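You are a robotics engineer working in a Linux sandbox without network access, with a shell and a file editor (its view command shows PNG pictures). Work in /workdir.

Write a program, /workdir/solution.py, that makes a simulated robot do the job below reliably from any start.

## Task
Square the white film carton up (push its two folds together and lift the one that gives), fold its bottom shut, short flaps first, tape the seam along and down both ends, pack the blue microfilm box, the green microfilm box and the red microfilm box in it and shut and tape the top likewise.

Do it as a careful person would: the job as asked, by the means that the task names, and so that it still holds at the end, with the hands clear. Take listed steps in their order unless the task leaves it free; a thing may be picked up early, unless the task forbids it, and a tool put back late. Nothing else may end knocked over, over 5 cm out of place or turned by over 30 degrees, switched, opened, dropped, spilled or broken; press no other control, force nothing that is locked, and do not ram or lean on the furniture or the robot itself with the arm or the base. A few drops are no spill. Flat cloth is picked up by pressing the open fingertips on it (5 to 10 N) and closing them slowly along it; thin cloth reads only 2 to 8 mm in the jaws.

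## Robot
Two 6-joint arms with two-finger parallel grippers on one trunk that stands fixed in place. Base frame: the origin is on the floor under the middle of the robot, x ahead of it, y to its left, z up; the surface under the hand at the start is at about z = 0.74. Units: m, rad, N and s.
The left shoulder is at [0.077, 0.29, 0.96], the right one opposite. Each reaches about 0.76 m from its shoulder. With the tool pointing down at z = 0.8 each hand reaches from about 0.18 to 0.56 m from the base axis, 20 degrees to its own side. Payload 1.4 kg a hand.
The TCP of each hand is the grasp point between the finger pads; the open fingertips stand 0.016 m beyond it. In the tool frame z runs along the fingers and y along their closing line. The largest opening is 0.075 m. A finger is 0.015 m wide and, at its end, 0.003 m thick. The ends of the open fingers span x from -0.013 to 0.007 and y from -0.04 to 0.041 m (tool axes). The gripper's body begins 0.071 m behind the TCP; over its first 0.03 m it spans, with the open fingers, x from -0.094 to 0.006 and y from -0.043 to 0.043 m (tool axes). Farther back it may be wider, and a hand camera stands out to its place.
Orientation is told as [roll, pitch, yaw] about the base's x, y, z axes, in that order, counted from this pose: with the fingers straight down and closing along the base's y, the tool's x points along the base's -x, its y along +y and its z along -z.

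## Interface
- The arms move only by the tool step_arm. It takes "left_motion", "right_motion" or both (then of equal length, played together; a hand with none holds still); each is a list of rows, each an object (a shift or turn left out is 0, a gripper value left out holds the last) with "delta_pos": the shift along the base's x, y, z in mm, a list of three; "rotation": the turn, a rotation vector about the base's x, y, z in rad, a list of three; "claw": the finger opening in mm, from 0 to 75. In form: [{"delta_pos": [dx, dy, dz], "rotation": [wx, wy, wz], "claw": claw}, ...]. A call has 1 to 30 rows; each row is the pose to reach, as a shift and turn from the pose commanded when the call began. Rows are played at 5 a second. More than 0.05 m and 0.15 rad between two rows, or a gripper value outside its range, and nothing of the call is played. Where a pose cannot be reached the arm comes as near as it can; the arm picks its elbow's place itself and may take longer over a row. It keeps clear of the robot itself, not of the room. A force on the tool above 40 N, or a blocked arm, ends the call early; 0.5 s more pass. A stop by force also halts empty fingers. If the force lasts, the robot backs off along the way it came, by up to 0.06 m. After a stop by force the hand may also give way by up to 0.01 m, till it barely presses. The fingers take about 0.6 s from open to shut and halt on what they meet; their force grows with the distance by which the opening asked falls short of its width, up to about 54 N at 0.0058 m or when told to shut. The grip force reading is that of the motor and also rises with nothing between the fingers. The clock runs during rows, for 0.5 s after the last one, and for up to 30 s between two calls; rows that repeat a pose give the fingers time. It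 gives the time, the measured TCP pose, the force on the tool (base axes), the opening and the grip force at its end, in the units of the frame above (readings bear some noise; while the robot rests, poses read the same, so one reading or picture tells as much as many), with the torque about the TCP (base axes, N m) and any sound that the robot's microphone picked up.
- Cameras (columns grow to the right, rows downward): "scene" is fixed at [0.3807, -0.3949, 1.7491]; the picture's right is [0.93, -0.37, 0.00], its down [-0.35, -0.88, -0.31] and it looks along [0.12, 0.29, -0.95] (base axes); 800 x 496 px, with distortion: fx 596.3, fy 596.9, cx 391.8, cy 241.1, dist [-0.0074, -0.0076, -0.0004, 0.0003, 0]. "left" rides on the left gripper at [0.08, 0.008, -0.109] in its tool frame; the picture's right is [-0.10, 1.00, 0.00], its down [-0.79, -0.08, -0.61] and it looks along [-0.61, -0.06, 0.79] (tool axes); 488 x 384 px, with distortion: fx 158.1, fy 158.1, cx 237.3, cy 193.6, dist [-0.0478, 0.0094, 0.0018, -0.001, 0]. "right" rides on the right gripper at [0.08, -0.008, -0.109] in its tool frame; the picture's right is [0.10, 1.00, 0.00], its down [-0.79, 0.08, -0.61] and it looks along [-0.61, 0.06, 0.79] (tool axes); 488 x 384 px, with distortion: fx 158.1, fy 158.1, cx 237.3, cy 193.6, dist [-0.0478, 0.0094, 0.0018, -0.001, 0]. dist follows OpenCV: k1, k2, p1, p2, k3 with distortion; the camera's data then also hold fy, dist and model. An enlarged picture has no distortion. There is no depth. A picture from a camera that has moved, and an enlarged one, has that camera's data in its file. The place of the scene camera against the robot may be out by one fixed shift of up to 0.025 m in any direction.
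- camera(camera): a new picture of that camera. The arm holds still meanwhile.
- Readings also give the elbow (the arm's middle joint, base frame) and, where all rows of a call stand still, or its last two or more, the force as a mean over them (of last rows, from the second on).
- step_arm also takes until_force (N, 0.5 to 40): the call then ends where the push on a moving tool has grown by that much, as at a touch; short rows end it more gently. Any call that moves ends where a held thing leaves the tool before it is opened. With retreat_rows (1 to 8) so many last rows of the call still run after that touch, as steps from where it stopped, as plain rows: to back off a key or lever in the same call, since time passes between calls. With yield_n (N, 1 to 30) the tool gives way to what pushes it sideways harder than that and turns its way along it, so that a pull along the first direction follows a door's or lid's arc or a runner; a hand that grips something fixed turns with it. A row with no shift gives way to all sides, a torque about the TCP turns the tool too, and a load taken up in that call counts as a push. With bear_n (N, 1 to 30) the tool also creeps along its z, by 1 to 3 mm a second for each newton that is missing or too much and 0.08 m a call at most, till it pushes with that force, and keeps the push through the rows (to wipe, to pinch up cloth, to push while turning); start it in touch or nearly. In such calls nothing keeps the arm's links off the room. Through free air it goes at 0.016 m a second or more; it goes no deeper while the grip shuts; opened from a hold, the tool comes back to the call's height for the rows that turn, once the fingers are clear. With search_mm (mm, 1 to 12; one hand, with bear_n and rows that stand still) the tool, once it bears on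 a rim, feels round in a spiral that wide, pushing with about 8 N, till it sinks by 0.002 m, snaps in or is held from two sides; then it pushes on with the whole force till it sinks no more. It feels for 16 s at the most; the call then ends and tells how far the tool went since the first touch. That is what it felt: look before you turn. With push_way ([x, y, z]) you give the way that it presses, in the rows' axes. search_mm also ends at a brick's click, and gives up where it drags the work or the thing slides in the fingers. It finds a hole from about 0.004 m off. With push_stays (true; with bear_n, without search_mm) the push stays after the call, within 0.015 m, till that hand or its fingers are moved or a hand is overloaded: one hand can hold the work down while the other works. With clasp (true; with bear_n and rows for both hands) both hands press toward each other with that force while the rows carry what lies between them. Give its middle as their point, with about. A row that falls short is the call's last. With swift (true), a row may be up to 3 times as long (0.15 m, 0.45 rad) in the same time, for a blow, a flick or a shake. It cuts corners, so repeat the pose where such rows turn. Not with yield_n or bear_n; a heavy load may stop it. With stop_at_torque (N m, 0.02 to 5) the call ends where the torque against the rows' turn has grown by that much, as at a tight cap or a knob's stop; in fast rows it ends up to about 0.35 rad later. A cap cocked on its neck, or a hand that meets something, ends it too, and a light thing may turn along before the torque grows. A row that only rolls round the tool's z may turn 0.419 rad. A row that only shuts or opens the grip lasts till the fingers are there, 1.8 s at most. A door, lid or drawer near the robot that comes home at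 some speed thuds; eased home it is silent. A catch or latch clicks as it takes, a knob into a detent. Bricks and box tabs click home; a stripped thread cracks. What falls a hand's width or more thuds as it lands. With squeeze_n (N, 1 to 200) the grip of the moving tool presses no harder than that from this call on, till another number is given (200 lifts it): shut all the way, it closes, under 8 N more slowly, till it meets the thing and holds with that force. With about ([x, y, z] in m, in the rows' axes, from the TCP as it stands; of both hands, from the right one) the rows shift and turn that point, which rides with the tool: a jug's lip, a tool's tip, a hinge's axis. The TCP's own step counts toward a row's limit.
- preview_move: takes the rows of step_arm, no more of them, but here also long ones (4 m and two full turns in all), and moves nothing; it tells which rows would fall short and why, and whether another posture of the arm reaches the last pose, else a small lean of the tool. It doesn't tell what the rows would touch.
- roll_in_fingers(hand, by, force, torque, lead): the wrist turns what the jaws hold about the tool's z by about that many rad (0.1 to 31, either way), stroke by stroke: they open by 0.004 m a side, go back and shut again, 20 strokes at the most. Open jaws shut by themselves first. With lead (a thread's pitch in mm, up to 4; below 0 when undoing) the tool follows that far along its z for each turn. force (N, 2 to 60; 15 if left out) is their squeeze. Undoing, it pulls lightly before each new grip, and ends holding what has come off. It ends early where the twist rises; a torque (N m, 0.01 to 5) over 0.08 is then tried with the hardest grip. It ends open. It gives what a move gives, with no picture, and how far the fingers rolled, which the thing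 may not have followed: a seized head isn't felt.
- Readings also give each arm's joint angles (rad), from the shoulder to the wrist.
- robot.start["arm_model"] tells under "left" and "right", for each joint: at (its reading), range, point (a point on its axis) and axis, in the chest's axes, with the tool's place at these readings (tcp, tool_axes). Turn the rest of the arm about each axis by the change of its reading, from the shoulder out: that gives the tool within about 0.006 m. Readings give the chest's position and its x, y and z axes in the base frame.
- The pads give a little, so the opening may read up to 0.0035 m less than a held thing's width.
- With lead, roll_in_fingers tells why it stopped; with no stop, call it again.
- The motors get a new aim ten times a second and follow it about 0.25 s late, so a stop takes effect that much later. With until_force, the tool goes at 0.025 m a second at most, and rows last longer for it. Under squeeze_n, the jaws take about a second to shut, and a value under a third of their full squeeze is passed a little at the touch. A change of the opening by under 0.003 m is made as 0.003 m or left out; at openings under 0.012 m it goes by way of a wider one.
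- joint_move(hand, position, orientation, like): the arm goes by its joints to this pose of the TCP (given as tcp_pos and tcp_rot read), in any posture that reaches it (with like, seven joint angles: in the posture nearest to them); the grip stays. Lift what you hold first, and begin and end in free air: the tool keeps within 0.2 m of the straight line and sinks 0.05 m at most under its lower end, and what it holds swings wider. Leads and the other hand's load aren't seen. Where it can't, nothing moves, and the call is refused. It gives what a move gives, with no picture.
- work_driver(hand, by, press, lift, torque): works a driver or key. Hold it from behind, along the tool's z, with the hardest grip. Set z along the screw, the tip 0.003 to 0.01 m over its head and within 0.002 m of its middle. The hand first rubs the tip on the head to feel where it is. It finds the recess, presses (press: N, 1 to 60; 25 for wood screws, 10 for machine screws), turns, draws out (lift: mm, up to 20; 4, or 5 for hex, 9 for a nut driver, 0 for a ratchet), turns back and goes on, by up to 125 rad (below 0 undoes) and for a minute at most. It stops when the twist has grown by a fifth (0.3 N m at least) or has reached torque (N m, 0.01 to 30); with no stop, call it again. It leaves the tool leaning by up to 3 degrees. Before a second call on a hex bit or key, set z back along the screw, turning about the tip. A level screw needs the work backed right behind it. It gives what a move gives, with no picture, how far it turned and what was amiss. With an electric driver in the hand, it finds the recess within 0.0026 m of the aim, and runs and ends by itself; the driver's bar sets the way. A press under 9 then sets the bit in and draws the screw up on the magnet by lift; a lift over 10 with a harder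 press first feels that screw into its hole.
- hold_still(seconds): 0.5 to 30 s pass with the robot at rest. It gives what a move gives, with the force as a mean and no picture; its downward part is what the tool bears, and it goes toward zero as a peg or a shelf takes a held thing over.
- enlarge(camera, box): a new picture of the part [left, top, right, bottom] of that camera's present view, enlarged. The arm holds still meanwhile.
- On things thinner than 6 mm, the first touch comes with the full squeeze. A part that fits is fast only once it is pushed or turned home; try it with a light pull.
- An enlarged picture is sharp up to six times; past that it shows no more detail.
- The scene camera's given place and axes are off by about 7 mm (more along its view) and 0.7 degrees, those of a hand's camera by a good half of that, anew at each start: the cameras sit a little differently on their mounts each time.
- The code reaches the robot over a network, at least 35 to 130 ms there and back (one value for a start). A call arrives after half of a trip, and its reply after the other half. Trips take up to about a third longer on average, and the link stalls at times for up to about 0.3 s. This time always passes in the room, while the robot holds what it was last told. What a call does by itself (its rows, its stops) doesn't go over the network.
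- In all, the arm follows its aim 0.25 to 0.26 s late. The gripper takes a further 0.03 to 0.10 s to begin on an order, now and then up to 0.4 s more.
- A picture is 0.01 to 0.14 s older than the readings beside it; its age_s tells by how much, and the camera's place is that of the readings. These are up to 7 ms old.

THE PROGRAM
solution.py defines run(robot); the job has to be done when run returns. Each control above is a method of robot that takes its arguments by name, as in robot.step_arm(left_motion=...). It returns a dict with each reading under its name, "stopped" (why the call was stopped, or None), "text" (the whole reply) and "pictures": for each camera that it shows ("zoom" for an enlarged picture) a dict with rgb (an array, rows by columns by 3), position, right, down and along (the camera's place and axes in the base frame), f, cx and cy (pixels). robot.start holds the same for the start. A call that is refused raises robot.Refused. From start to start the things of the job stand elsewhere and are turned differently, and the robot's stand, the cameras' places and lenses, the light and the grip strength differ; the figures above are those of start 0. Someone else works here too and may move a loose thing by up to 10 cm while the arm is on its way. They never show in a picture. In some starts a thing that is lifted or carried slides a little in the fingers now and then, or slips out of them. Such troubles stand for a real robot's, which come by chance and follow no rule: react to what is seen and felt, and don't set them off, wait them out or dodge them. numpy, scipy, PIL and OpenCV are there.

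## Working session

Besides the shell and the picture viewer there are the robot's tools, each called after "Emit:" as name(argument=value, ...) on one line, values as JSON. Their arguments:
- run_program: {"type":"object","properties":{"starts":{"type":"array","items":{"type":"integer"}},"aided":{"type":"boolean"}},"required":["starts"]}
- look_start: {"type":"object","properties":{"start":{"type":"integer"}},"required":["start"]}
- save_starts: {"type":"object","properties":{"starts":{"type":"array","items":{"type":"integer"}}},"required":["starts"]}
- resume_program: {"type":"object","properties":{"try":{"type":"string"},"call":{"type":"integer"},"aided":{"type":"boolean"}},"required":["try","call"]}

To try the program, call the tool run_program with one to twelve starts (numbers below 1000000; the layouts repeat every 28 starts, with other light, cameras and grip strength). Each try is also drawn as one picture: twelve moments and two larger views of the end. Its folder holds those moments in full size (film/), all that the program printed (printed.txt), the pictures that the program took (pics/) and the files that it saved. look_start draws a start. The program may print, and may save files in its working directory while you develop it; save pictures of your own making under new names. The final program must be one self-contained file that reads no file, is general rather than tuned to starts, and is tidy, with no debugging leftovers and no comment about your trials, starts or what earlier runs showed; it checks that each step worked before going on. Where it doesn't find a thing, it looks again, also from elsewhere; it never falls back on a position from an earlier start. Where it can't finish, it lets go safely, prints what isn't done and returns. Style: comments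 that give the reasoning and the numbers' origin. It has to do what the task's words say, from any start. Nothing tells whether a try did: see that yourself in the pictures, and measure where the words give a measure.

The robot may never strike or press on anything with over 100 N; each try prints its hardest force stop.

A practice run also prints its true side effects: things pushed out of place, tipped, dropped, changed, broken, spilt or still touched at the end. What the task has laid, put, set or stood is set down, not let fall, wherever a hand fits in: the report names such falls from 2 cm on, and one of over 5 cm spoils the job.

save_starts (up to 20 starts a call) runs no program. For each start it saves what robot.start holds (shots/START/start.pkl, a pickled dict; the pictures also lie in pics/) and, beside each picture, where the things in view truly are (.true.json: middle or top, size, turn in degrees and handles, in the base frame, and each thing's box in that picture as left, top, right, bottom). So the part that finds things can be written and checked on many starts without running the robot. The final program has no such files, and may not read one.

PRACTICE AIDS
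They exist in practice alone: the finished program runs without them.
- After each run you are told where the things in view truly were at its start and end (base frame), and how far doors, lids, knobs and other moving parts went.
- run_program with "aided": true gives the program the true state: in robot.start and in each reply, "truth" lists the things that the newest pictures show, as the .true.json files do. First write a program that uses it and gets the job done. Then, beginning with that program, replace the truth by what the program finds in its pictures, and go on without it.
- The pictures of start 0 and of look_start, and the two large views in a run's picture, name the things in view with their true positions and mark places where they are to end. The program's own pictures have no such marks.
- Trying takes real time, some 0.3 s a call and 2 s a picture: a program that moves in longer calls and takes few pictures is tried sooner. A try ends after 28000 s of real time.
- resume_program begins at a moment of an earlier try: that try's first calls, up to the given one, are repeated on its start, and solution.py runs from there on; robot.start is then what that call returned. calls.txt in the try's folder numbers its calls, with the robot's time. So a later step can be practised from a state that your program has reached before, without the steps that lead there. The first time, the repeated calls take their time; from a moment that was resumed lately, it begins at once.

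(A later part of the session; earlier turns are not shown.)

```bash
cd /workdir && cat p/35_view.py p/40_eyes.py
```

```text
# ---------------------------------------------------------------- pictures

CORNERS = np.array([(x, y, z) for x in (-1, 1) for y in (-1, 1) for z in (-1, 1)], float)


def block(T, half):
    return app(T, CORNERS * half)


def drum(middle, radius, half):
    return np.array([middle + radius * rot(EZ, a)[:, 0] + z * EZ
                     for a in np.arange(20) * np.pi / 10 for z in (-half, half)])


def placed(parts):
    return lambda T: [app(T, part) for part in parts]


def grown(mask, pixels):
    """A mask made larger by so many pixels, or smaller if below zero."""
    disc = cv2.getStructuringElement(cv2.MORPH_ELLIPSE, (2 * abs(pixels) + 1,) * 2)
    return (cv2.dilate if pixels > 0 else cv2.erode)(mask.astype(np.uint8), disc) > 0


def patches(mask, least):
    """The pixels of each connected patch of at least that many, the largest first."""
    _, labels, stats, _ = cv2.connectedComponentsWithStats(mask.astype(np.uint8))
    area = stats[1:, cv2.CC_STAT_AREA]
    return [np.argwhere(labels == i + 1)[:, ::-1] for i in np.argsort(-area) if area[i] >= least]


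class View:
    """A picture freed of its distortion and sorted into colours.

    Colours are told by two log ratios, blue to red and green to both, which shade does not change. They
    are counted from the table's, which takes out the camera's cast. On that scale card and labels lie at
    (-0.45, 0), the boxes at (0.6, 0), (-0.2, 0.5) and (-1.6, -0.5), and tape at (-1.65, 0.1); the limits
    below lie about halfway between."""

    def __init__(self, picture, fix, bare):
        """bare(view) gives pixels that should mostly show the bare table."""
        self.K = np.array([[picture["f"], 0, picture["cx"]], [0, picture.get("fy", picture["f"]), picture["cy"]],
                           [0, 0, 1]])
        self.T = fix @ pose(picture["position"], axes(picture["along"], picture["right"]))
        rgb = cv2.undistort(picture["rgb"], self.K, np.array(picture.get("dist", np.zeros(5)), float))
        rgb = cv2.GaussianBlur(rgb.astype(np.float32), (0, 0), 0.7)
        self.light = rgb.max(2)
        self.shape = self.light.shape
        self.x, self.y, _ = self.on_level(np.dstack(np.indices(self.shape)[::-1]), TABLE).transpose(2, 0, 1)
        red, green, blue = np.log(rgb + 6).transpose(2, 0, 1)
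        values = np.dstack([blue - red, green - (red + blue) / 2, self.light])
        sample = values[bare(self) & (self.light > 50)]
        if len(sample) < 300:
            raise Failed("the table is not in view")
        sample = sample[np.abs(sample[:, 0] - np.percentile(sample[:, 0], 75)) < 0.2]      # the bluer part
        u, v, light = (values - np.median(sample, 0) * [1, 1, 0]).transpose(2, 0, 1)
        light /= np.median(sample[:, 2])
        lit, plain = light > 0.22, np.abs(v) < 0.14
        self.blueness = u
        self.colour = {"table": lit & plain & (u > -0.23) & (u < 0.3),
                       "white": (light > 0.42) & plain & (u < -0.23) & (u > -0.9),
                       "blue": lit & plain & (u > 0.36),
                       "green": lit & (v > 0.24) & (u > -0.8),
                       "red": lit & (v < -0.22) & (u < -0.7),
                       "orange": lit & (v > -0.2) & (u < -1.0)}
        # The floor is as pale as card and the furniture as brown as tape, so only the table's outline counts.
        near = (self.x > 0.1) & (self.x < 1.2) & (np.abs(self.y) < 1.1)
        found = patches(grown(self.colour["table"] & near, -2), 100)
        if not found:
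            raise Failed("the table is not in view")
        self.outline = cv2.convexHull(np.vstack([p for p in found if len(p) > len(found[0]) / 30]))[:, 0]
        self.open = self.fill(self.outline)

    def fill(self, pixels):
        return cv2.fillConvexPoly(np.zeros(self.shape, np.uint8), cv2.convexHull(pixels), 1) > 0

    def px(self, points):
        c = (np.asarray(points, float) - self.T[:3, 3]) @ self.T[:3, :3]
        return c[..., :2] / np.maximum(c[..., 2:], 0.01) * self.K[[0, 1], [0, 1]] + self.K[:2, 2]

    def on_level(self, pixels, z):
        """Where the rays through these pixels come down to the height z."""
        flat = (np.asarray(pixels, float) - self.K[:2, 2]) / self.K[[0, 1], [0, 1]]
        rays = flat @ self.T[:3, :2].T + self.T[:3, 2]
        return self.T[:3, 3] + rays * (z - self.T[2, 3]) / np.minimum(rays[..., 2:], -1e-3)

    def cover(self, parts):
        """The pixels that these convex parts fill."""
        mask = np.zeros(self.shape, np.uint8)
        for part in parts:
            corners = np.rint(16 * np.clip(self.px(part), -2000, 2000)).astype(np.int32)
            cv2.fillConvexPoly(mask, cv2.convexHull(corners), 1, shift=4)
        return mask.view(bool)

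    def cover_balls(self, balls, extra):
        mask = np.zeros(self.shape, np.uint8)
        depth = (balls[:, :3] - self.T[:3, 3]) @ self.T[:3, 2]
        for (u, v), radius, d in zip(self.px(balls[:, :3]), balls[:, 3], depth):
            if d > 0.05:
                cv2.circle(mask, (int(u), int(v)), int((radius + extra) * self.K[0, 0] / d), 1, -1)
        return mask.view(bool)

    def votes(self, wanted, against=("table",), hidden=False):
        """+1 where a pixel speaks for a thing of the wanted colours, -1 where against it, else 0."""
        plus, minus = (np.any([self.colour[name] for name in names], axis=0) for names in (wanted, against))
        if wanted[0] not in COLOURS:
            plus &= self.open
        return (plus.astype(np.float32) - minus) * np.logical_not(hidden)

    def total(self, votes, parts):
        corners = [np.clip(self.px(part), -2000, 2000) for part in parts]
        every = np.vstack(corners)
        low = np.maximum(every.min(0), 0).astype(int)
        high = np.maximum(every.max(0) + 2, 0).astype(int)
        votes = votes[low[1]:high[1], low[0]:high[0]]
        if not votes.size:
            return 0.0
        mask = np.zeros(votes.shape, np.uint8)
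        for c in corners:
            cv2.fillConvexPoly(mask, cv2.convexHull(np.rint(16 * (c - low)).astype(np.int32)), 1, shift=4)
        return cv2.mean(votes, mask)[0] * cv2.countNonZero(mask)

    def area(self, part):
        return cv2.contourArea(cv2.convexHull(self.px(part).astype(np.float32))) + 1

    def match(self, votes, parts):
        """Shares of the parts' outline where the picture bears it out, and where it speaks against it."""
        inside = self.cover(parts)
        width = max(2, int(math.sqrt(inside.sum()) / 30))
        rim, ring = grown(inside, -width) & ~grown(inside, -2 * width), grown(inside, 2 * width) & ~grown(inside, width)
        if rim.sum() < 20 or ring.sum() < 20:
            return 0.0, 1.0
        return (min((votes[rim] > 0).mean(), (votes[ring] < 0).mean()),
                (votes[rim] < 0).mean() + (votes[ring] > 0).mean())


def climb(score, start, steps, rounds=5):
    """The best score near start and where it is, in steps that are halved from round to round. Each step
    from start costs a few pixels' worth, so that what the picture can't tell stays as it was."""
    start, steps = np.array(start, float), np.array(steps, float)
    best, value = start, score(start)
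    moves = [s * e for e in np.diag(steps) for s in (-1, 1)]
    moves += [a + b for a in moves[:2] for b in moves[2:4]]
    for halving in range(rounds):
        better = True
        while better:
            better = False
            for move in moves:
                trial = best + move / 2 ** halving
                result = score(trial) - 3 * np.linalg.norm((trial - start) / steps)
                if result > value:
                    best, value, better = trial, result, True
    return value, best


def xy_yaw(T):
    return [T[0, 3], T[1, 3], yaw_of(T)]


def fit_pose(view, terms, guesses, rounds=5):
    """The pose on a level, starting from each of the guesses, at which the parts of all terms (pairs of
    votes and a function giving the parts for a pose) gather the most votes."""
    z = guesses[0][2, 3]

    def score(p):
        T = flat_pose(*p, z)
        return sum(view.total(votes, parts(T)) for votes, parts in terms)

    rough = max((climb(score, xy_yaw(T), (0.016, 0.016, 0.16), 2) for T in guesses), key=lambda r: r[0])[1]
    return flat_pose(*climb(score, rough, (0.008, 0.008, 0.08), rounds)[1], z)


def find_tips(view, empty, T):
    """The pixel at which the shut fingertips of a tool, read to be at T, truly show; None if unsure.
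    Fingers are what is no longer blue over the table, or far darker than any shadow over card."""
    wedge = app(T, [(x, s * half, z) for z, slant, half in ((0.016, -0.0035, 0.002), (0, -0.019, 0.004))
                    for x in (slant, 0.007) for s in (-1, 1)])
    tip = view.px(app(T, TIP))
    along = unit(tip - view.px(T[:3, 3]))
    mm = view.K[0, 0] / np.linalg.norm(app(T, TIP) - view.T[:3, 3]) / 1000

    def end(pixels):
        reach = pixels @ along
        middle = pixels[reach > reach.max() - 5 * mm].mean(0)
        return middle + along * (reach.max() - middle @ along)

    blue, card = grown(empty.colour["table"], -1), empty.colour["white"] & empty.open
    fingers = blue & (view.blueness < empty.blueness - 0.12) | card & (view.light < 0.62 * empty.light)
    # The camera may be out by 25 + 7 mm, and by 0.7 degrees at a metre.
    near = cv2.circle(np.zeros(view.shape, np.uint8), tip.astype(int), int(75 * mm), 1, -1) > 0
    found = patches(grown(grown(fingers & near, 1), -1), 150 * mm * mm)
    if not found:
        return None
    point = end(found[0])
    ahead = cv2.circle(np.zeros(view.shape, np.uint8), point.astype(int), int(8 * mm), 1, -1) > 0
    if (near & (blue | card))[ahead].mean() < 0.9:
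        return None
    return tip + point - end(np.argwhere(view.cover([wedge]))[:, ::-1]) + 0.5 * along


def camera_fix(view, points, pixels):
    """The shift and turn of a camera that best explains these sightings. The spreads are the maker's for
    the camera (15 mm, 0.7 degrees) and 3 mm for where the fingertips truly are."""
    eye = view.T[:3, 3]

    def fix(p):
        R = cv2.Rodrigues(p[3:])[0]
        return pose(eye + p[:3] - R @ eye, R)

    def misfit(p):
        scale = np.linalg.norm(points - eye, axis=1, keepdims=True) / view.K[0, 0]
        errors = (view.px(app(inv(fix(p)), points)) - pixels) * scale
        return np.r_[errors.ravel() / 0.003, p[:3] / 0.015, p[3:] / rad(0.5)]

    return fix(least_squares(misfit, np.zeros(6), x_scale=0.01, loss="soft_l1", f_scale=2.0).x)


# ---------------------------------------------------------------- finding things

LABEL = block(pose(EZ * BOX[2]), (0.043, 0.014, 0))
GUN_PARTS = [drum(ROLL, ROLL_R, 0.024), block(pose([-0.092, HANDLE_Y, 0]), (0.0615, 0.011, 0.015))]
LEAFLET = {"sheet": (pose([-0.02, 0, 0.1325], rot(EY, rad(30))), (0.002, 0.21, 0.153)),
           "foot": (pose([0, 0, 0.001]), (0.0965, 0.21, 0.001))}
LEAFLET_PARTS = [block(*plate) for plate in LEAFLET.values()]


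def carton_parts(carton):
    return [block(*plate) for plate in carton.plates().values()]


def turned(x, y, z, count, period):
    return [flat_pose(x, y, period * k / count, z) for k in range(count)]


def spot_box(view, colour, hidden=False, level=TABLE):
    """The pose of the upright box of this colour, or None. It has a white label on its top and on each
    large face. Glare can take the colour out of the top, so the labels count most."""
    def labels(T):
        facing = np.sign(np.dot(view.T[:3, 3] - T[:3, 3], T[:3, 1]))
        return [app(T, LABEL), block(T @ pose([0, facing * BOX[1], 0.008]), (0.041, 0, 0.026))]

    own = view.colour[colour] & np.logical_not(hidden)
    body = 1.5 * own - 0.5 * view.colour["table"] - 0.3 * view.colour["white"]
    label = np.where(view.colour["white"], 1.5, -1.0) - body
    terms = [(body.astype(np.float32), placed([block(np.eye(4), BOX)])), (label.astype(np.float32), labels)]
    best, found = 0.25, None
    for patch in patches(grown(grown(own, 4), -4), 40)[:3]:
        spots = [view.on_level(patch.mean(0), level + height)[:2] for height in (BOX[2], 2 * BOX[2])]
        if not (0.1 < spots[0][0] < 0.9 and abs(spots[0][1]) < 0.8):
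            continue
        T = fit_pose(view, terms, [T for spot in spots for T in turned(*spot, level + BOX[2], 6, np.pi)], 4)
        top, whole = view.cover([app(T, LABEL)]), view.cover([block(T, BOX)])
        if top.sum() > 50 and grown(whole, 3)[patch[:, 1], patch[:, 0]].mean() > 0.7:
            quality = view.colour["white"][top].mean() - view.colour["white"][grown(top, 3) & ~grown(top, 1)].mean()
            quality *= min(1.0, own[whole].mean() / 0.15)
            if quality > best:
                best, found = quality, T
    return found


def spot_gun(view, hidden=False):
    """The pose of the tape gun lying on its side, by its orange roll and red handle, or None."""
    votes = view.votes(["orange", "red"], hidden=hidden)
    best, found = 0.3, None
    for patch in patches(grown((votes > 0) & view.colour["orange"], 2), 300)[:3]:
        hub = view.on_level(cv2.convexHull(patch)[:, 0], TABLE + 0.04).mean(0)
        guesses = [T @ pose(-ROLL) for T in turned(*hub[:2], TABLE + GUN_HALF[2], 16, 2 * np.pi)]
        T = fit_pose(view, [(votes, placed(GUN_PARTS[:1])), (2 * votes, placed(GUN_PARTS[1:]))], guesses, 4)
        quality = min(view.total(votes, [part]) / view.area(part) for part in (app(T, p) for p in GUN_PARTS))
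        if quality > best:
            best, found = quality, T
    return found


def sight_gaps(eye, points, balls):
    """By how much the line of sight from each point to the eye passes the nearest ball."""
    way = (eye - points) / np.linalg.norm(eye - points, axis=1, keepdims=True)
    d = balls[None, :, :3] - points[:, None]
    along = np.maximum((d * way[:, None]).sum(2, keepdims=True), 0)
    return (np.linalg.norm(d - along * way[:, None], axis=2) - balls[:, 3]).min(1)


class Eyes(Hands):
    """Where the things are, and the looking that keeps this up to date."""

    def __init__(self, robot):
        super().__init__(robot)
        self.eye = np.array(robot.start["pictures"]["scene"]["position"])
        self.fix = np.eye(4)               # from the scene camera's given pose to its true one
        self.front = self.left_edge = 0.38     # till measured: what the table covers in any case
        self.carton = self.gun = self.leaflet = None
        self.boxes = {}

    def things(self):
        """Everything known to be on the table, as boxes."""
        things = {"box " + colour: (T, BOX) for colour, T in self.boxes.items()}
        if self.leaflet is not None:
            things.update({"leaflet " + name: (self.leaflet @ T, half) for name, (T, half) in LEAFLET.items()})
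        if self.carton is not None:
            things.update({"carton " + name: plate for name, plate in self.carton.plates().items()})
        if self.gun is not None:
            things["gun"] = (self.gun @ pose([0.066, 0, 0]), (0.088, *GUN_HALF[1:]))
            things["gun handle"] = (self.gun @ pose([-0.092, HANDLE_Y, 0]), (0.0615, 0.011, 0.015))
        return things

    def obstacles(self):
        fixed = {"table": (pose([0.7, 0, TABLE - 0.05]), (0.54, 1, 0.05)),
                 "stand": (pose([0, 0, TABLE - 0.05]), (0.2, 0.7, 0.05)),
                 "trunk": (pose([-0.1, 0, 1.0]), (0.1, 0.1, 0.8))}
        if self.carton is None:            # nothing is located yet: keep above the boxes' height and near
            fixed["unknown"] = (pose([0.7, 0, TABLE]), (0.54, 1, 2 * BOX[2] + 0.005))
            fixed["beyond"] = (pose([0.85, 0, TABLE]), (0.25, 1, 0.3))
        return {**fixed, **self.things()}

    def arm_balls(self, hand):
        return self.arm[hand].balls(self.joints(hand), self.shape(hand))

    def view(self, camera="scene"):
        picture = self.robot.camera(camera=camera)["pictures"][camera]
        return View(picture, self.fix if camera == "scene" else np.eye(4), self.bare)

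    def bare(self, view):
        on_table = (view.x > self.front + 0.02) & (view.x < 0.85) & (view.y < self.left_edge - 0.02) & (view.y > -0.7)
        return on_table & ~view.cover([block(*box) for box in self.things().values()])

    def others(self, view, but):
        """The pixels taken up by the arms and by all things but the named one."""
        hidden = grown(view.cover([block(*box) for name, box in self.things().items() if not name.startswith(but)]), 3)
        return hidden | view.cover_balls(np.vstack([self.arm_balls(h) for h in HANDS]), 0.018)

    def step_aside(self, points, hands=HANDS):
        """Swing each of these arms to where it hides the fewest of the points from the scene camera."""
        for hand in hands:
            def hiding(q):
                return (sight_gaps(self.eye, points, self.arm[hand].balls(q, self.shape(hand))) < 0.025).mean()

            places = [pose(self.arm[hand].point[0] * [1, 1, 0], rot(EZ, SIDE[hand] * rad(heading)))
                      @ pose([0.22, 0, 1.02], DOWN) for heading in (45, 70, 100)]
            shares = [hiding(self.arm[hand].ik(T)) for T in places]
            if hiding(self.joints(hand)) > min(shares) + 0.05:
                self.travel(hand, places[int(np.argmin(shares))])

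    def calibrate(self, whole_table):
        """Correct the scene camera's pose by showing it the fingertips over the places of the work."""
        self.step_aside(whole_table)
        empty = self.view()
        darkest = cv2.erode(cv2.blur(empty.light, (7, 7)), np.ones((41, 41), np.uint8), borderValue=0)
        body = gripper_balls(0.0)
        points, pixels = [], []
        for hand, across in (("left", (0.28, 0.12, -0.04)), ("right", (-0.06, -0.2, -0.34))):
            for y in across:
                # Of the spots about there, take one with a bright background, and turn the tips into view.
                spots = np.array([(x, y + dy, 0.88) for x in (0.44, 0.4, 0.36) for dy in (0, -0.04, 0.04)])
                u, v = np.clip(empty.px(spots), 0, np.array(empty.shape[::-1]) - 1).astype(int).T
                spot = spots[np.argmax(np.minimum(darkest[v, u], 0.8 * empty.cast[2]))]
                poses = [tip_pose(spot, axes(rot(EZ, rad(heading)) @ rot(EY, rad(45)) @ EX, EZ) @ rot(EZ, rad(roll)))
                         for heading in range(-90, 91, 30) for roll in (0, -90, 90)]
                poses = [T for T in poses if self.clearance(hand, [T], body, self.room(), 0.1) > 0.015]
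                if not poses:
                    continue
                self.travel(hand, max(poses, key=lambda T: sight_gaps(self.eye, spot[None], self.arm[hand].balls(
                    self.arm[hand].ik(T), body[body[:, 2] < -0.05]))[0]), 0.0)
                self.wait(0.5)
                pixel = find_tips(self.view(), empty, self.at(hand))
                if pixel is not None:
                    points.append(app(self.at(hand), TIP))
                    pixels.append(pixel)
            self.step_aside(whole_table, [hand])
        if len(points) < 2:
            raise Failed("the scene camera does not show the fingertips")
        self.fix = camera_fix(empty, np.array(points), np.array(pixels))

    def read_table(self, view):
        """The table's edges, the flat carton and the leaflet: the near and the far one of two pale patches."""
        outline = view.on_level(view.outline, TABLE)
        self.front, self.left_edge = outline[:, 0].min(), outline[:, 1].max()
        votes = view.votes(["white"], hidden=view.cover_balls(np.vstack([self.arm_balls(h) for h in HANDS]), 0.018))
        pale = [view.on_level(patch, TABLE)[:, :2] for patch in patches(grown(grown(votes > 0, 2), -7), 2500)]
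        pale.sort(key=lambda patch: patch[:, 0].mean())
        if not pale:
            raise Failed("the carton is not in view")
        if len(pale) > 1:
            far = np.vstack(pale[1:])
            guesses = [flat_pose(far[:, 0].min() + 0.1, np.median(far[:, 1]) + dy, 0, TABLE) for dy in (-0.08, 0, 0.08)]
            near = view.cover([np.c_[pale[0], np.full(len(pale[0]), TABLE)]])
            self.leaflet = fit_pose(view, [(votes * ~grown(near, 10), placed(LEAFLET_PARTS))], guesses)
        # Flat, the carton reaches from its lower long wall to the right, so its middle lies WIDE to that side.
        self.carton = Carton(np.eye(4), square=2.0)
        middle, (width, height), angle = cv2.minAreaRect(pale[0].astype(np.float32))
        yaw = wrap(rad(angle + 90 * (width > height)), np.pi)
        self.fit_carton(view, [flat_pose(*middle, yaw + d, TABLE) @ pose(EY * WIDE) for d in (0, -0.25, 0.25)])

    def fit_carton(self, view, guesses=None):
        """Fit the carton's place to a picture; the shares of its outline borne out and gainsaid."""
        votes = view.votes(["white", "orange"], hidden=self.others(view, "carton"))
        parts = carton_parts(replace(self.carton, place=np.eye(4)))
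        self.carton.place = fit_pose(view, [(votes, placed(parts))], guesses or [self.carton.place])
        return view.match(votes, carton_parts(self.carton))
```

View /workdir/v/a.jpg

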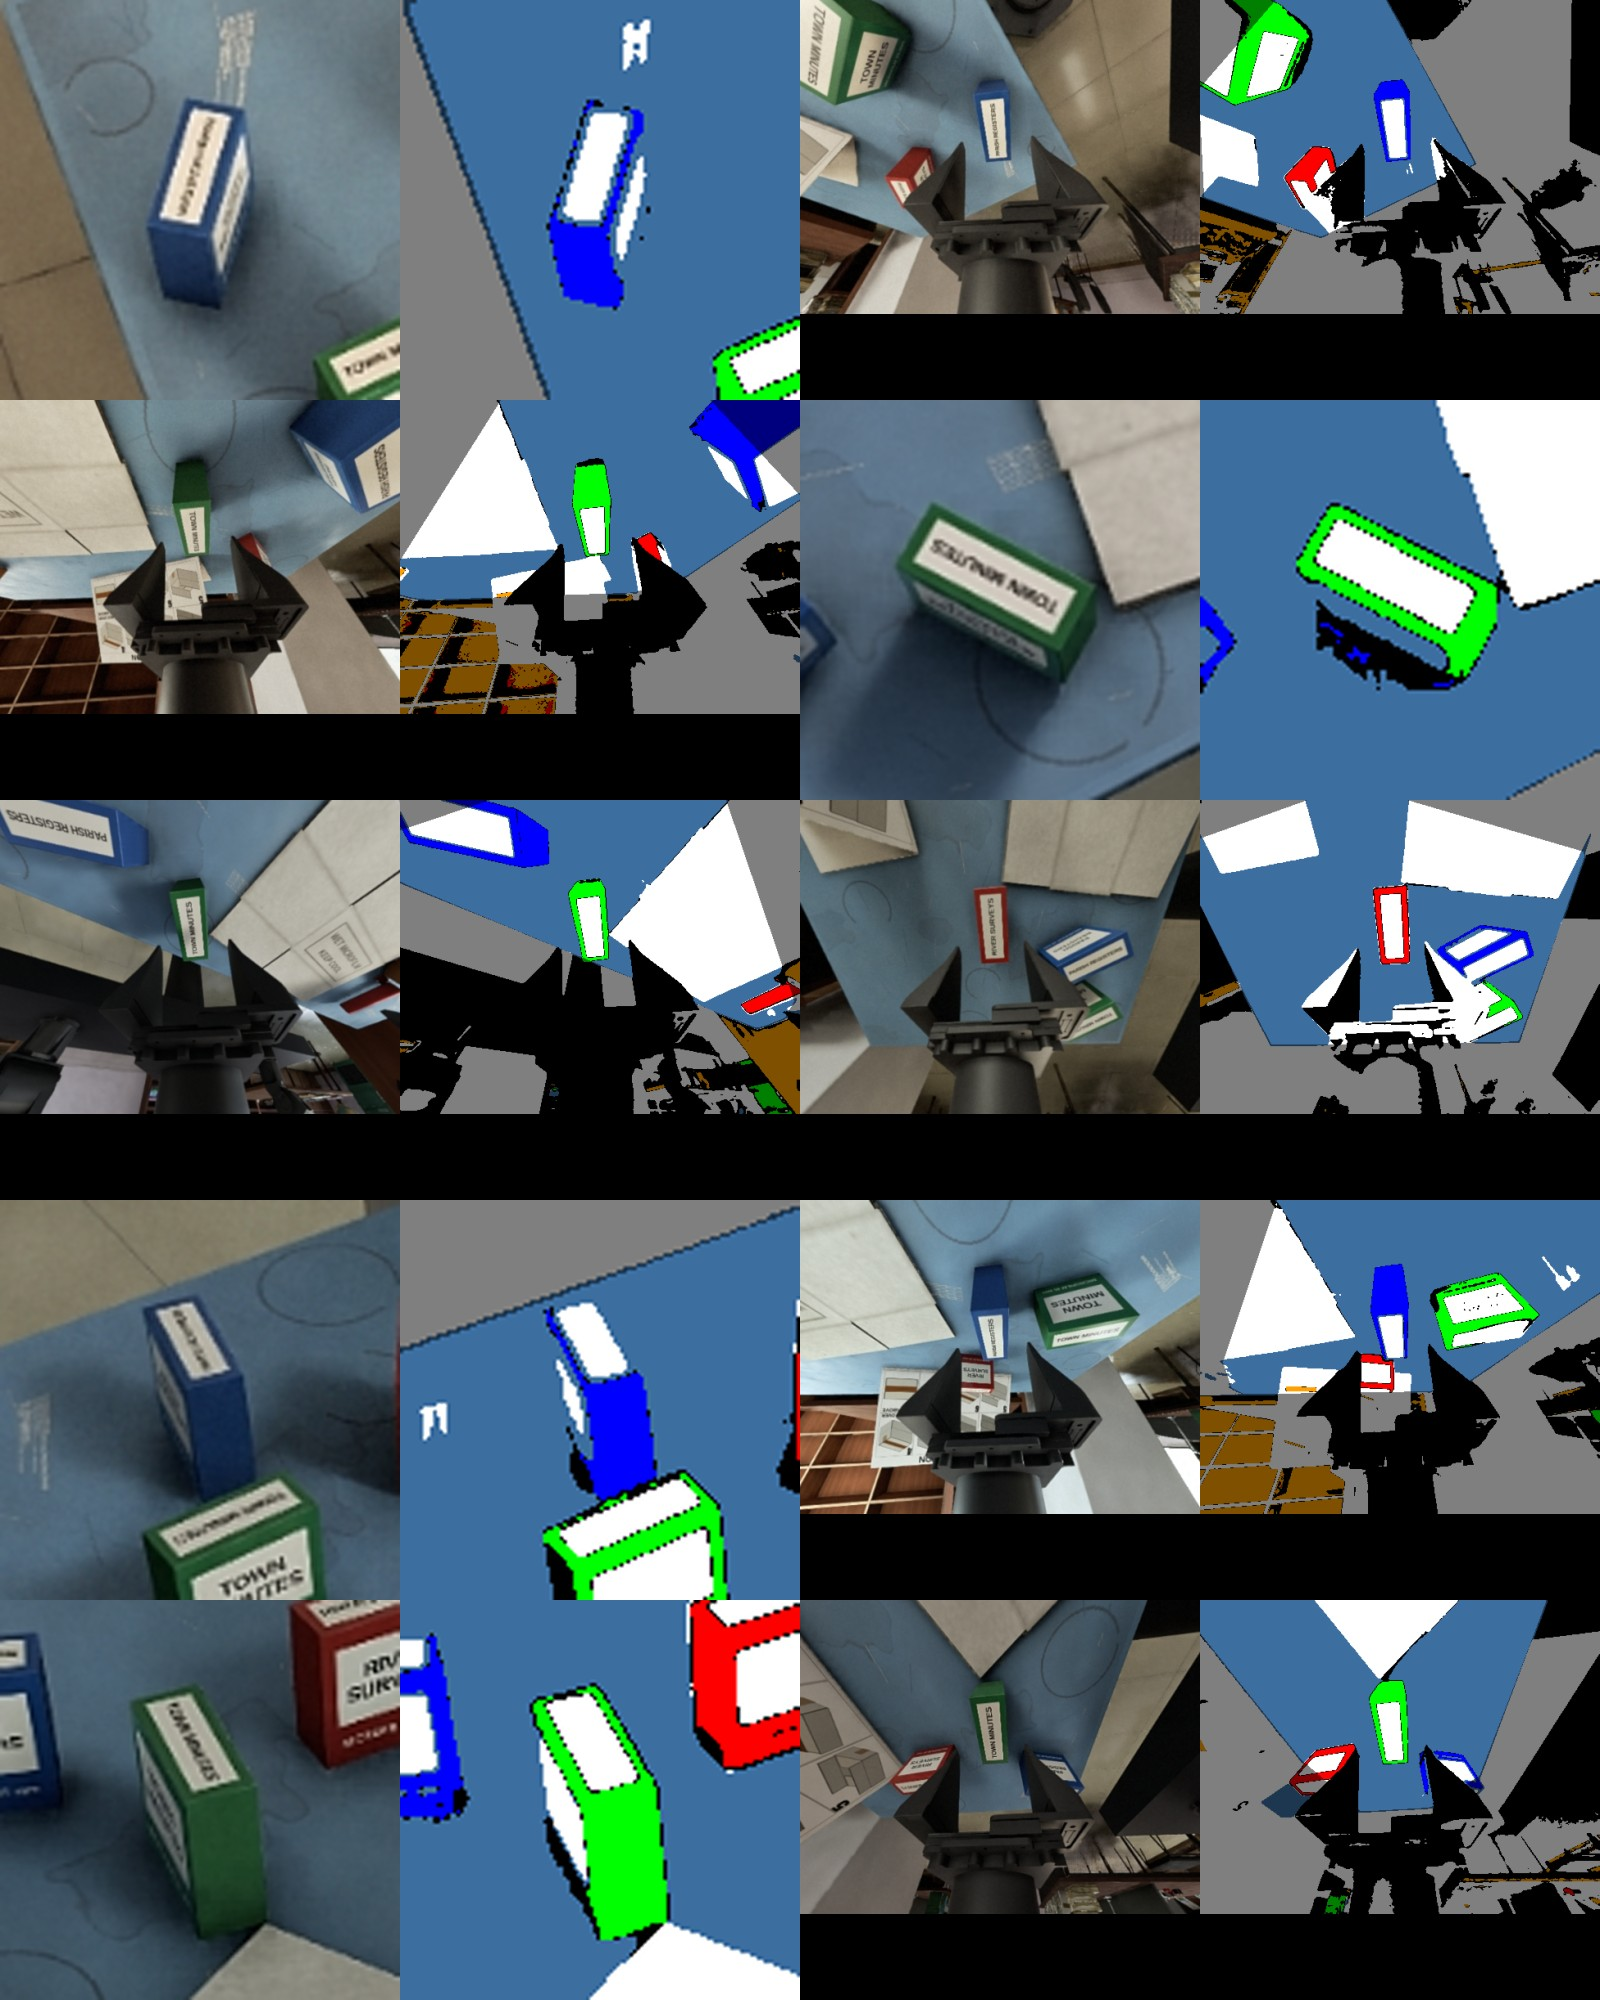

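```bash
cd /workdir && cat t1.py dev.py d/c1.py d/spy.py mk.py
```

```text
exec(open('dev.py').read())
class R: pass
ims=[]
def err(X,n,o=0,per=360):
    if X is None: return '   None  '
    if n not in T: return '?'
    return '(%d %d %.0f)'%(*((X[:2,3]-T[n]['centre'][:2])*1e3).round(),wrap(np.degrees(yaw_of(X))-T[n]['yaw']-o,per))
for d in sorted(glob.glob('runs/051*')):
    L=[c for c in calls(d) if 'file' in c]; s=int(d.split('start')[1]); r=R(); r.start=start(s); b=Eyes(r); I=np.eye(4)
    C=[x for x in L if x['tag']=='cal']; E=View(loadpic(C[0]['file']),I,b.bare); P=[];U=[]
    for x in C[1:]:
        h=min(HANDS,key=lambda h:x['reply'][h+'_tcp_pos'][2]); T=tool(x['reply'],h); u=find_tips(View(loadpic(x['file']),I,b.bare),E,T)
        if u is not None: P.append(app(T,TIP)); U.append(u)
    b.fix=camera_fix(E,np.array(P),np.array(U))
    c=[c for c in L if c['tag']=='table'][0]; b.reply=c['reply']; T=L[-1]['truth']
    p=loadpic(c['file']); v=View(p,b.fix,b.bare); b.read_table(v)
    o='%2d n%d e%.2f l%.2f C%s L%s'%(s,len(P),b.front,b.left_edge,err(b.carton.place,'carton',90),err(b.leaflet,'leaflet',90))
    for c in COLOURS:
        X=spot_box(v,c); o+=' '+err(X,c+' microfilm box',0,180)
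        if X is not None: b.boxes[c]=X
        else:
            u,w=v.px(T[c+' microfilm box']['centre']).astype(int); ims+=[cv2.copyMakeBorder(x,60,60,60,60,0)[w:w+120,u:u+120] for x in (undist(p),classes(v))]
    X=spot_gun(v,b.others(v,'gun')); o+=' G'+err(X,'red tape gun')
    o+=' | '
    for c in L:
        if c['tag'] in('survey','hover gun'): o+=err(spot_gun(View(loadpic(c['file']),I,b.bare)),'red tape gun')
        elif 'hover' in c['tag']:
            k=c['tag'].split()[1]; p=loadpic(c['file']); w=View(p,I,b.bare); X=spot_box(w,k); o+=' '+k[0]+err(X,k+' microfilm box',0,180)
            if X is None : ims.append(undist(p)); ims.append(classes(w))
    print(o)
if ims: mont(ims,'a.jpg',4,400)
import json,pickle,glob,os,sys,time,itertools
from PIL import Image
for f in sorted(glob.glob('/workdir/p/*.py')): exec(compile(open(f).read(),f,'exec'))
if os.path.exists('/workdir/v/a.jpg'): os.remove('/workdir/v/a.jpg')
np.set_printoptions(precision=3, suppress=True, linewidth=220)
def loadpic(path):
    path=path.replace('.png','')
    p=json.load(open(path+'.json')); p['rgb']=np.array(Image.open(path+'.png').convert('RGB')); return p
def start(s): return pickle.load(open(f'/workdir/shots/{s}/start.pkl','rb'))
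def last(n=0): return sorted(glob.glob('/workdir/runs/*'),key=os.path.getmtime)[-1-n]
def mont(ims,out,cols=3,w=None,labels=None):
    ims=[np.array(Image.open(i).convert('RGB')) if isinstance(i,str) else i for i in ims]
    w=w or ims[0].shape[1]
    ims=[cv2.resize(i,(w,int(i.shape[0]*w/i.shape[1])),interpolation=cv2.INTER_AREA if w<i.shape[1] else cv2.INTER_CUBIC) for i in ims]
    h=max(i.shape[0] for i in ims); R=(len(ims)+cols-1)//cols
    W=np.zeros((R*h,cols*w,3),np.uint8)
    for k,i in enumerate(ims):
        if i.ndim==2: i=np.dstack([i]*3)
        i=i.copy()
        if labels: cv2.putText(i,str(labels[k]),(3,14),0,0.5,(255,255,0),1)
        W[k//cols*h:k//cols*h+i.shape[0],k%cols*w:k%cols*w+w]=i
    Image.fromarray(W).save('/workdir/v/'+out,quality=90)
S6=start(6); A={h:Arm(S6,h) for h in HANDS}
def calls(d):
    """all logged calls of a run folder, pictures lazily attached as ['file']"""
    f=open(d+'/calls.pkl','rb'); L=[]
    try:
        while 1: L.append(pickle.load(f))
    except Exception: pass
    F=sorted([p for p in glob.glob(d+'/pics/*.png') if int(os.path.basename(p).split('_')[0])],key=lambda p:int(os.path.basename(p).split('_')[0]))
    C=[c for c in L if c['name'] in ('camera','enlarge')]
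    for c,p in zip(C[::-1],F[::-1]): c['file']=p
    T={}; R={}
    for c in L:
        R={**R,**c['reply']}; c['reply']={**R,'truth':c['reply'].get('truth',[])}
        T=dict(T); T.update({t['name'].replace('white film ',''):t for t in c['reply'].get('truth',[])}); c['truth']=T
    return L
def tool(r,h): return pose(r[h+'_tcp_pos'],Rotation.from_euler('xyz',r[h+'_tcp_rot']).as_matrix()@DOWN)
def undist(p): return cv2.undistort(p['rgb'],np.array([[p['f'],0,p['cx']],[0,p.get('fy',p['f']),p['cy']],[0,0,1]]),np.array(p.get('dist',np.zeros(5)),float))
def draw(im,v,parts,col=(255,255,0),k=1):
    for q in parts: cv2.polylines(im,[cv2.convexHull(np.int32(16*((np.clip(v.px(q),-2000,2000)+0.5)*k-0.5)))],True,col,1,cv2.LINE_AA,4)
    return im
PAL={'table':(60,110,160),'white':(255,255,255),'blue':(0,0,255),'green':(0,255,0),'red':(255,0,0),'orange':(255,160,0)}
def classes(v):
    im=np.zeros(v.shape+(3,),np.uint8)
    for n,c in PAL.items(): im[v.colour[n]]=c
    im[~v.open]//=2
    return im
WHOLE = np.array([(x, y, TABLE + 0.03) for x in np.linspace(0.25, 0.65, 5) for y in np.linspace(-0.5, 0.35, 8)])
def run(robot):
    robot = Spy(robot); b = Eyes(robot); robot.job = b
    robot.tag = 'cal'; b.calibrate(WHOLE); robot.tag = 'table'; v = b.view(); 
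    T = pose([0.42, -0.5, 0.96], rot(EZ, rad(-20)) @ rot(EY, -rad(15)) @ axes(-EZ, EY))
    b.travel('right', T, 0.07); robot.tag = 'survey'; b.view('right')
    t = robot.truth['red tape gun']; G = flat_pose(*t['centre'][:2], rad(t['yaw']), 0.769)
    for lean in (0, 15, 30, 45):
        T = G @ gun_grip(-1, -0.085, lean)
        if b.arm['right'].ik(raised(T, 0.09), 0.05) is not None: b.read_table(v); b.travel('right', raised(T, 0.07), 0.07); robot.tag = 'hover gun'; b.view('right'); break
    b.read_table(v)
    for c in COLOURS[:2]:
        t = robot.truth[c + ' microfilm box']; b.boxes[c] = flat_pose(*t['centre'][:2], rad(t['yaw']), 0.789)
    t = robot.truth['red microfilm box']; b.boxes['red'] = flat_pose(*t['centre'][:2], rad(t['yaw']), 0.789)
    for c in COLOURS:
        for T in [backed(b.boxes[c] @ box_grip(f, 0, l), 0.06) for l in (0, 20, -20, 40, -40) for f in (1, -1)]:
            if b.clearance('left', [T], gripper_balls(0.075), b.room()) > 0.01:
                b.travel('left', T, 0.075); robot.tag = 'hover ' + c; b.view('left'); break


# ================================================================ development harness (not part of the final file)
import builtins, pickle, base64, zlib, traceback, time as _time
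np.set_printoptions(precision=3, suppress=True, linewidth=220)
_log = open('log.txt', 'w')
def log(*a): builtins.print(*a, file=_log, flush=True)
class Spy:
    def __init__(s, robot):
        s.r = robot; s.Refused = robot.Refused; s.start = robot.start; s.truth = {}; s.tag = ''; s.f = open('calls.pkl', 'wb'); s.job = None; s.t = robot.start['time_s']
        s.note('start', {}, robot.start)
    def note(s, name, kw, r):
        s.t = r.get('time_s', s.t)
        for t in r.get('truth', []): s.truth[t['name'].replace('white film ', '')] = t
        q = {k: v for k, v in r.items() if k not in ('pictures', 'text')}
        q['pictures'] = {c: {k: v for k, v in p.items() if k != 'rgb'} for c, p in r.get('pictures', {}).items()}
        b = s.job.snapshot() if s.job is not None and name in ('camera', 'enlarge') else None
        pickle.dump(dict(name=name, kw={k: v for k, v in kw.items() if 'motion' not in k}, reply=q, tag=s.tag, belief=b), s.f); s.f.flush()
        for l in r.get('text', '').split('\n'):
            if 'heard' in l: log('      %.1f' % s.t, l[:100])
        if r.get('stopped'): log('      %.1f STOP' % s.t, r['stopped'][:150])
    def __getattr__(s, name):
        def f(**kw):
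            r = getattr(s.r, name)(**kw); s.note(name, kw, r); return r
        return f
def snapshot(job):
    def plain(v): return ('Carton', vars(v).copy()) if isinstance(v, Carton) else v
    return pickle.dumps({k: plain(v) for k, v in vars(job).items() if k not in ('robot', 'arm', 'reply') and not k.startswith('_')})
def restore(job, blob):
    for k, v in pickle.loads(blob).items(): setattr(job, k, Carton(**v[1]) if isinstance(v, tuple) and len(v) == 2 and isinstance(v[0], str) and v[0] == 'Carton' else v)
Hands.snapshot = snapshot
# usage: mk.py [final] [files...]   dev build unless 'final'; RES="run step" resumes
import sys,glob,os,pickle,base64,zlib,py_compile
a=sys.argv[1:]; os.chdir('/workdir')
src=''.join(open(f).read() for f in sorted(glob.glob('p/*.py')))
if a[:1]==['final']:
    src=''.join(l for l in src.splitlines(True) if not l.rstrip().endswith('#D'))
else:
    src+=open('d/spy.py').read()
    res=None
    if os.environ.get('RES'):
        r,k=os.environ['RES'].split(); d=glob.glob('runs/%s*'%r)[0]
        f=open(d+'/steps.pkl','rb'); S=[]
        try:
            while 1: S.append(pickle.load(f))
        except EOFError: pass
        s=[s for s in S if s['step']==int(k)][0]
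        calls=[l.split() for l in open(d+'/calls.txt')]
        n=max(int(c[0]) for c in calls if c[0].isdigit() and float(c[1])<=s['t']+0.051 and c[3] in('step_arm','hold_still'))
        print('resume',os.path.basename(d),'call',n,s['name'],s['t']); res=base64.b64encode(zlib.compress(pickle.dumps(s)))
    src+='\nRESUME = %r\nOPT = %s\n'%(res,os.environ.get('OPT','{}'))
    src+=''.join(open(f).read() for f in a or ['d/run.py'])
open('solution.py','w').write(src); py_compile.compile('solution.py',doraise=True)
```

```bash
cd /workdir && cat p/10_arm.py p/20_hands.py
```

```text
# ---------------------------------------------------------------- the arms

JOINTS = [0, 1, 3, 4, 5, 6]                # of the seven readings the third is a fixed dummy
STIFFNESS = np.array([300, 350, 350, 17, 13.5, 11.5])     # N m / rad: joint torque over lag, as read


class Arm:
    """Kinematics from robot.start: a yaw joint, three parallel pitch joints, a wrist yaw and a roll."""

    def __init__(self, start, hand):
        model = start["arm_model"][hand]
        chest = pose(start["chest position"], np.array(start["chest axes"]).T)
        self.at = np.array(model["at"])[JOINTS]
        self.axis = np.array([unit(chest[:3, :3] @ model["axis"][i]) for i in JOINTS])
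        self.point = app(chest, np.array(model["point"])[JOINTS])
        self.lo, self.hi = np.array(model["range"])[JOINTS].T
        tool = np.array(model["tool_axes"])
        self.tool = chest @ pose(model["tcp"], axes(tool[2], tool[0]))
        # The last two axes meet in the wrist point, which is fixed in the tool and lies in the arm's plane.
        self.point[4] += self.axis[4] * np.dot(self.point[5] - self.point[4], self.axis[4])
        self.wrist = app(inv(self.tool), self.point[4])
        self.heading = math.atan2(*(self.point[3] - self.point[0])[1::-1])
        plane = (self.point - self.point[0]) @ rot(EZ, self.heading)
        self.shoulder = plane[1, [0, 2]]
        links = np.diff(plane[1:5, [0, 2]], axis=0)
        self.length, self.slope = np.hypot(*links.T), np.arctan2(links[:, 1], links[:, 0])
        self.sense = -np.sign(self.axis[1:4] @ rot(EZ, self.heading)[:, 1])

    def chain(self, q):
        """The tool's pose, and the joints' places and axes."""
        T, points, directions = np.eye(4), [], []
        for axis, point, turn in zip(self.axis, self.point, q - self.at):
            points.append(T[:3, :3] @ point + T[:3, 3])
            directions.append(T[:3, :3] @ axis)
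            R = cv2.Rodrigues(axis * turn)[0]
            T = T @ pose(point - R @ point, R)
        return T @ self.tool, np.array(points), np.array(directions)

    def fk(self, q):
        return self.chain(q)[0]

    def ik(self, T, margin=0.02):
        """The joint angles for a tool pose, or None if any comes nearer to its stop than margin."""
        wrist = app(T, self.wrist) - self.point[0]
        heading = math.atan2(wrist[1], wrist[0])
        along = T[:3, 2] @ rot(EZ, heading)
        pitch = math.atan2(along[2], along[0])
        r = math.hypot(wrist[0], wrist[1]) - self.shoulder[0] - self.length[2] * math.cos(pitch)
        h = wrist[2] - self.shoulder[1] - self.length[2] * math.sin(pitch)
        a, b = self.length[:2]
        cosine = (r * r + h * h - a * a - b * b) / (2 * a * b)
        if abs(cosine) > 0.985:            # a straight elbow has no stiffness along the arm to plan on
            return None
        bend = math.acos(cosine)
        upper = math.atan2(h, r) + math.atan2(b * math.sin(bend), a + b * cosine)
        change = wrap(np.array([upper, upper - bend, pitch]) - self.slope)
        q = self.at.copy()
        q[0] += wrap(heading - self.heading) * np.sign(self.axis[0, 2])
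        q[1:4] += self.sense * wrap(np.diff(change, prepend=0.0))
        if np.any(q[:4] < self.lo[:4] + margin) or np.any(q[:4] > self.hi[:4] - margin):
            return None
        # What is left of the orientation is a turn about the fifth axis and then one about the sixth.
        rest = self.tool[:3, :3] @ self.fk(q)[:3, :3].T @ T[:3, :3] @ self.tool[:3, :3].T
        five, six = self.axis[4:]
        turn = math.atan2(np.dot(np.cross(six, rest @ six), five), np.dot(six, rest @ six))
        rest = rot(five, -turn) @ rest
        q[4] += turn
        q[5] = wrap(q[5] + math.atan2(np.dot(np.cross(five, rest @ five), six), np.dot(five, rest @ five)))
        return q if np.all(q > self.lo + margin) and np.all(q < self.hi - margin) else None

    def against(self, T, loads):
        """The pose to ask for so that the tool comes to rest at T under these loads, each a point of the
        tool and the force on it. The joints give like springs, so this also sets the force of a push."""
        q = self.ik(T, -1.0)
        if q is None:
            raise Failed("a pose is out of reach")
        _, points, directions = self.chain(q)
        torque = sum((np.cross(app(T, at) - points, force) * directions).sum(1) for at, force in loads)
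        return self.fk(q - torque / STIFFNESS)

    def balls(self, q, on_tool):
        """The arm and what rides on its tool, as rows of x, y, z, radius."""
        T, joint, _ = self.chain(q)
        links = [np.c_[np.linspace(joint[i], joint[i + 1], n), np.full(n, radius)]
                 for i, n, radius in ((3, 3, 0.04), (2, 8, 0.04), (1, 7, 0.045))]
        return np.vstack([np.c_[app(T, on_tool[:, :3]), on_tool[:, 3]]] + links)


def gripper_balls(opening):
    """The gripper in its own frame, as the hand and scene cameras show it: wedge-shaped fingers, flat on
    the +x side and slanted on the other, then the rail, the motor, the wrist and the camera on its stalk."""
    balls = []
    for z in (0.016, 0.006, -0.005, -0.018, -0.032, -0.046, -0.06):
        slant = np.interp(-z, [-0.016, 0.03, 0.06], [-0.006, -0.045, -0.095])
        thick = np.interp(-z, [-0.016, 0.009, 0.065], [0.003, 0.007, 0.026])
        for x in np.linspace(slant, 0.007, int((0.007 - slant) / 0.022) + 2):
            balls += [(x, s * (opening / 2 + t), z, 0.0) for s in (-1, 1) for t in (0.0, thick)]
    balls += [(x, y, -0.081, 0.012) for x in np.linspace(-0.085, -0.005, 5) for y in np.linspace(-0.033, 0.033, 4)]
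    balls += [(-0.044, 0, z, 0.032) for z in (-0.11, -0.135, -0.167)]
    balls += [(x, 0, -0.122, 0.01) for x in (0.0, 0.02, 0.04, 0.06)] + [(0.087, 0, -0.12, 0.02)]
    return np.array(balls)


class Room:
    """Obstacles as boxes, each a pose and its half sizes."""

    def __init__(self, boxes):
        self.names = list(boxes)
        self.R = np.array([T[:3, :3] for T, _ in boxes.values()])
        self.middle = np.array([T[:3, 3] for T, _ in boxes.values()])
        self.half = np.array([half for _, half in boxes.values()], float)

    def gaps(self, balls):
        """How far each box is from the nearest ball."""
        d = np.abs((balls[None, :, :3] - self.middle[:, None]) @ self.R) - self.half[:, None]
        return (np.linalg.norm(np.maximum(d, 0), axis=2) + np.minimum(d.max(2), 0) - balls[:, 3]).min(1)


def ball_gap(a, b):
    return (np.linalg.norm(a[:, None, :3] - b[None, :, :3], axis=2) - a[:, 3:] - b[:, 3]).min()


def find_way(start, goal, free, lo, hi):
    """Joint angles leading from start to goal through free postures: straight if that is free, else by
    two trees grown toward each other (RRT-connect), and then with its corners cut."""
    def clear(a, b):
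        n = int(np.abs(b - a).max() / 0.04) + 1
        order = sorted(range(1, n + 1), key=lambda i: -(i & -i))      # coarse to fine, to fail early
        return all(free(a + (b - a) * i / n) for i in order)

    def grow(tree, target):
        i = int(np.argmin(np.linalg.norm(np.array([path[-1] for path in tree]) - target, axis=1)))
        step = target - tree[i][-1]
        q = tree[i][-1] + step * min(1.0, 0.35 / max(np.abs(step).max(), 1e-9))
        if not clear(tree[i][-1], q):
            return None
        tree.append(tree[i] + [q])
        return q

    if clear(start, goal):
        return [start, goal]
    dice = np.random.default_rng(0)
    trees = [[start]], [[goal]]
    for k in range(1500):
        one, other = trees[k % 2], trees[1 - k % 2]
        around = start + (goal - start) * dice.random()
        q = grow(one, np.clip(around + dice.normal(0, 0.4 + k / 600, 6), lo, hi))
        met = q
        while met is not None:
            met = grow(other, q)
            if met is not None and np.allclose(met, q):
                way = trees[0][-1] + trees[1][-1][-2::-1]
                for _ in range(40):
                    i, j = sorted(dice.integers(0, len(way), 2))
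                    if j > i + 1 and clear(way[i], way[j]):
                        way = way[:i + 1] + way[j:]
                return way
    return None




# ---------------------------------------------------------------- moving

ARM_GAP = 0.03                             # the robot refuses to bring its arms much nearer to each other
NO_BALLS = np.zeros((0, 4))


class Hands:
    """Both arms: what they were last told, where they are, and moves along lines or round obstacles."""

    def __init__(self, robot):
        self.robot = robot
        self.reply = robot.start
        self.arm = {h: Arm(robot.start, h) for h in HANDS}
        self.aim = {h: self.at(h) for h in HANDS}
        self.load = {h: NO_BALLS for h in HANDS}               # balls of what is carried, in the tool frame
        self.weight = {h: [] for h in HANDS}                   # and its weight as a load

    def obstacles(self):
        return {}

    def at(self, hand):
        turn = Rotation.from_euler("xyz", self.reply[hand + "_tcp_rot"]).as_matrix()
        return pose(self.reply[hand + "_tcp_pos"], turn @ DOWN)

    def joints(self, hand):
        return np.array(self.reply[hand + "_joint angles"])[JOINTS]

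    def width(self, hand):
        return self.reply[hand + "_width"]

    def shape(self, hand, opening=None):
        return np.vstack([gripper_balls(self.width(hand) if opening is None else opening), self.load[hand]])

    def carry(self, hand, grip=None, balls=NO_BALLS, weight=0.0, middle=(0, 0, 0)):
        """Note what a hand holds; grip is the tool's pose in the thing's frame."""
        back = np.eye(4) if grip is None else inv(grip)
        self.load[hand] = np.c_[app(back, balls[:, :3]), balls[:, 3]]
        self.weight[hand] = [(app(back, middle), -weight * EZ)]

    def pushing(self, hand, T, force=(0, 0, 0), at=TIP):
        """The aim with which the tool rests at T, bears what it carries and pushes with this force."""
        return self.arm[hand].against(T, self.weight[hand] + [(at, -np.asarray(force, float))])

    def wait(self, seconds):
        self.reply = self.robot.hold_still(seconds=seconds)

    def go(self, left=None, right=None, step=0.03, turn=0.1, claw=None, rest=0, **options):
        """Straight moves through one pose or a list of them for each hand, by step and turn a row, with
        `rest` still rows at the end. claw gives openings in m."""
        claw = claw or {}
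        ways = {h: [self.aim[h]] + (T if isinstance(T, list) else [T])
                for h, T in zip(HANDS, (left, right)) if T is not None}
        count = max([len(w) for w in ways.values()] + [2])
        ways.update({h: [self.aim[h]] * count for h in claw if h not in ways})
        rows = []
        for k in range(count - 1):
            n = max(1, math.ceil(max(max(np.divide(apart(w[k], w[k + 1]), (step, turn))) for w in ways.values())))
            rows += [{h: between(w[k], w[k + 1], (i + 1) / n) for h, w in ways.items()} for i in range(n)]
        rows += rows[-1:] * rest
        while rows:
            motion = {h + "_motion": [{"delta_pos": (1e3 * (row[h][:3, 3] - self.aim[h][:3, 3])).tolist(),
                                       "rotation": rotvec(row[h][:3, :3] @ self.aim[h][:3, :3].T).tolist(),
                                       **({"claw": 1e3 * claw[h]} if h in claw else {})} for row in rows[:30]]
                      for h in ways}
            self.reply = self.robot.step_arm(**motion, **options)
            why = self.reply["stopped"] or ("out of reach" if "out of reach" in self.reply["text"] else None)
            if why is None:
                self.aim.update(rows[:30][-1])
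                rows = rows[30:]
                continue
            # After a stop the robot counts on from where the tools are.
            self.aim.update({h: self.at(h) for h in ways})
            if "left the tool" not in why or any(len(self.load[h]) for h in ways):
                raise Failed("a move was cut short: " + why)
            # A flap sliding off an empty hand counts as a lost load, too; that move simply goes on.
            rows = rows[int(re.search(r"row (\d+)", why).group(1)) - 1:]
            rows = [{h: between(self.aim[h], rows[0][h], f) for h in ways} for f in (0.33, 0.67)] + rows

    def move(self, hand, poses, claw=None, **options):
        self.go(**{hand: poses}, claw=None if claw is None else {hand: claw}, **options)

    def jaws(self, hand, opening, **options):
        self.go(claw={hand: opening}, rest=2, **options)

    def relax(self, hand):
        """Stop pushing: aim at where the tool is."""
        self.move(hand, self.pushing(hand, self.at(hand)), step=0.01)

    def room(self, ignore=()):
        return Room({name: box for name, box in self.obstacles().items() if not name.startswith(tuple(ignore))})

    def clearance(self, hand, poses, shape, room, margin=0.06):
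        """The least gap to the obstacles over these poses; -1 if one of them is out of reach."""
        joints = []
        for T in poses:
            joints.append(self.arm[hand].ik(T, margin))
            if joints[-1] is None:
                return -1.0
        return min(room.gaps(self.arm[hand].balls(q, shape)).min() for q in joints)

    def travel(self, hand, goal, claw=None, ignore=(), margin=0.025, step=0.04):
        """Bring one hand to a pose, round the obstacles and the other arm."""
        arm, other = self.arm[hand], OTHER[hand]
        goal = self.pushing(hand, goal)
        start, end = arm.ik(self.aim[hand], -0.01), arm.ik(goal, 0.0)
        if end is None:
            raise Failed("a pose is out of the %s arm's reach" % hand)
        start = self.joints(hand) if start is None else start
        room = self.room(ignore)
        shape = self.shape(hand) if claw is None else np.vstack([self.shape(hand), gripper_balls(claw)])
        fellow = self.arm[other].balls(self.joints(other), self.shape(other))[::2]

        def gaps(q):
            balls = arm.balls(q, shape)
            return np.append(room.gaps(balls), ball_gap(balls[::2], fellow) - ARM_GAP)

        # What is nearer than the margin at either end may be passed as near as that, but only near that end.
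        ends = [(q, np.minimum(gaps(q), margin) - 0.003) for q in (start, end)]

        def free(q):
            need = np.min([least + 0.06 * np.abs(q - there).max() for there, least in ends], axis=0)
            return np.all(gaps(q) > np.minimum(need, margin - 0.003))

        way = find_way(start, end, free, np.maximum(arm.lo + 0.05, [-1.6, -1, 0.4, -2, 0, -3]), arm.hi - 0.05)
        if way is None:
            raise Failed("no free way for the %s arm" % hand)
        poses = []
        for a, b in zip(way, way[1:]):
            n = int(max(np.abs(b - a).max() / 0.09, apart(arm.fk(a), arm.fk(b))[0] / (0.8 * step))) + 1
            poses += [arm.fk(a + (b - a) * (i + 1) / n) for i in range(n)] + [arm.fk(b)]
        self.move(hand, poses[:-1], claw, step=step + 0.008, turn=0.145)
```

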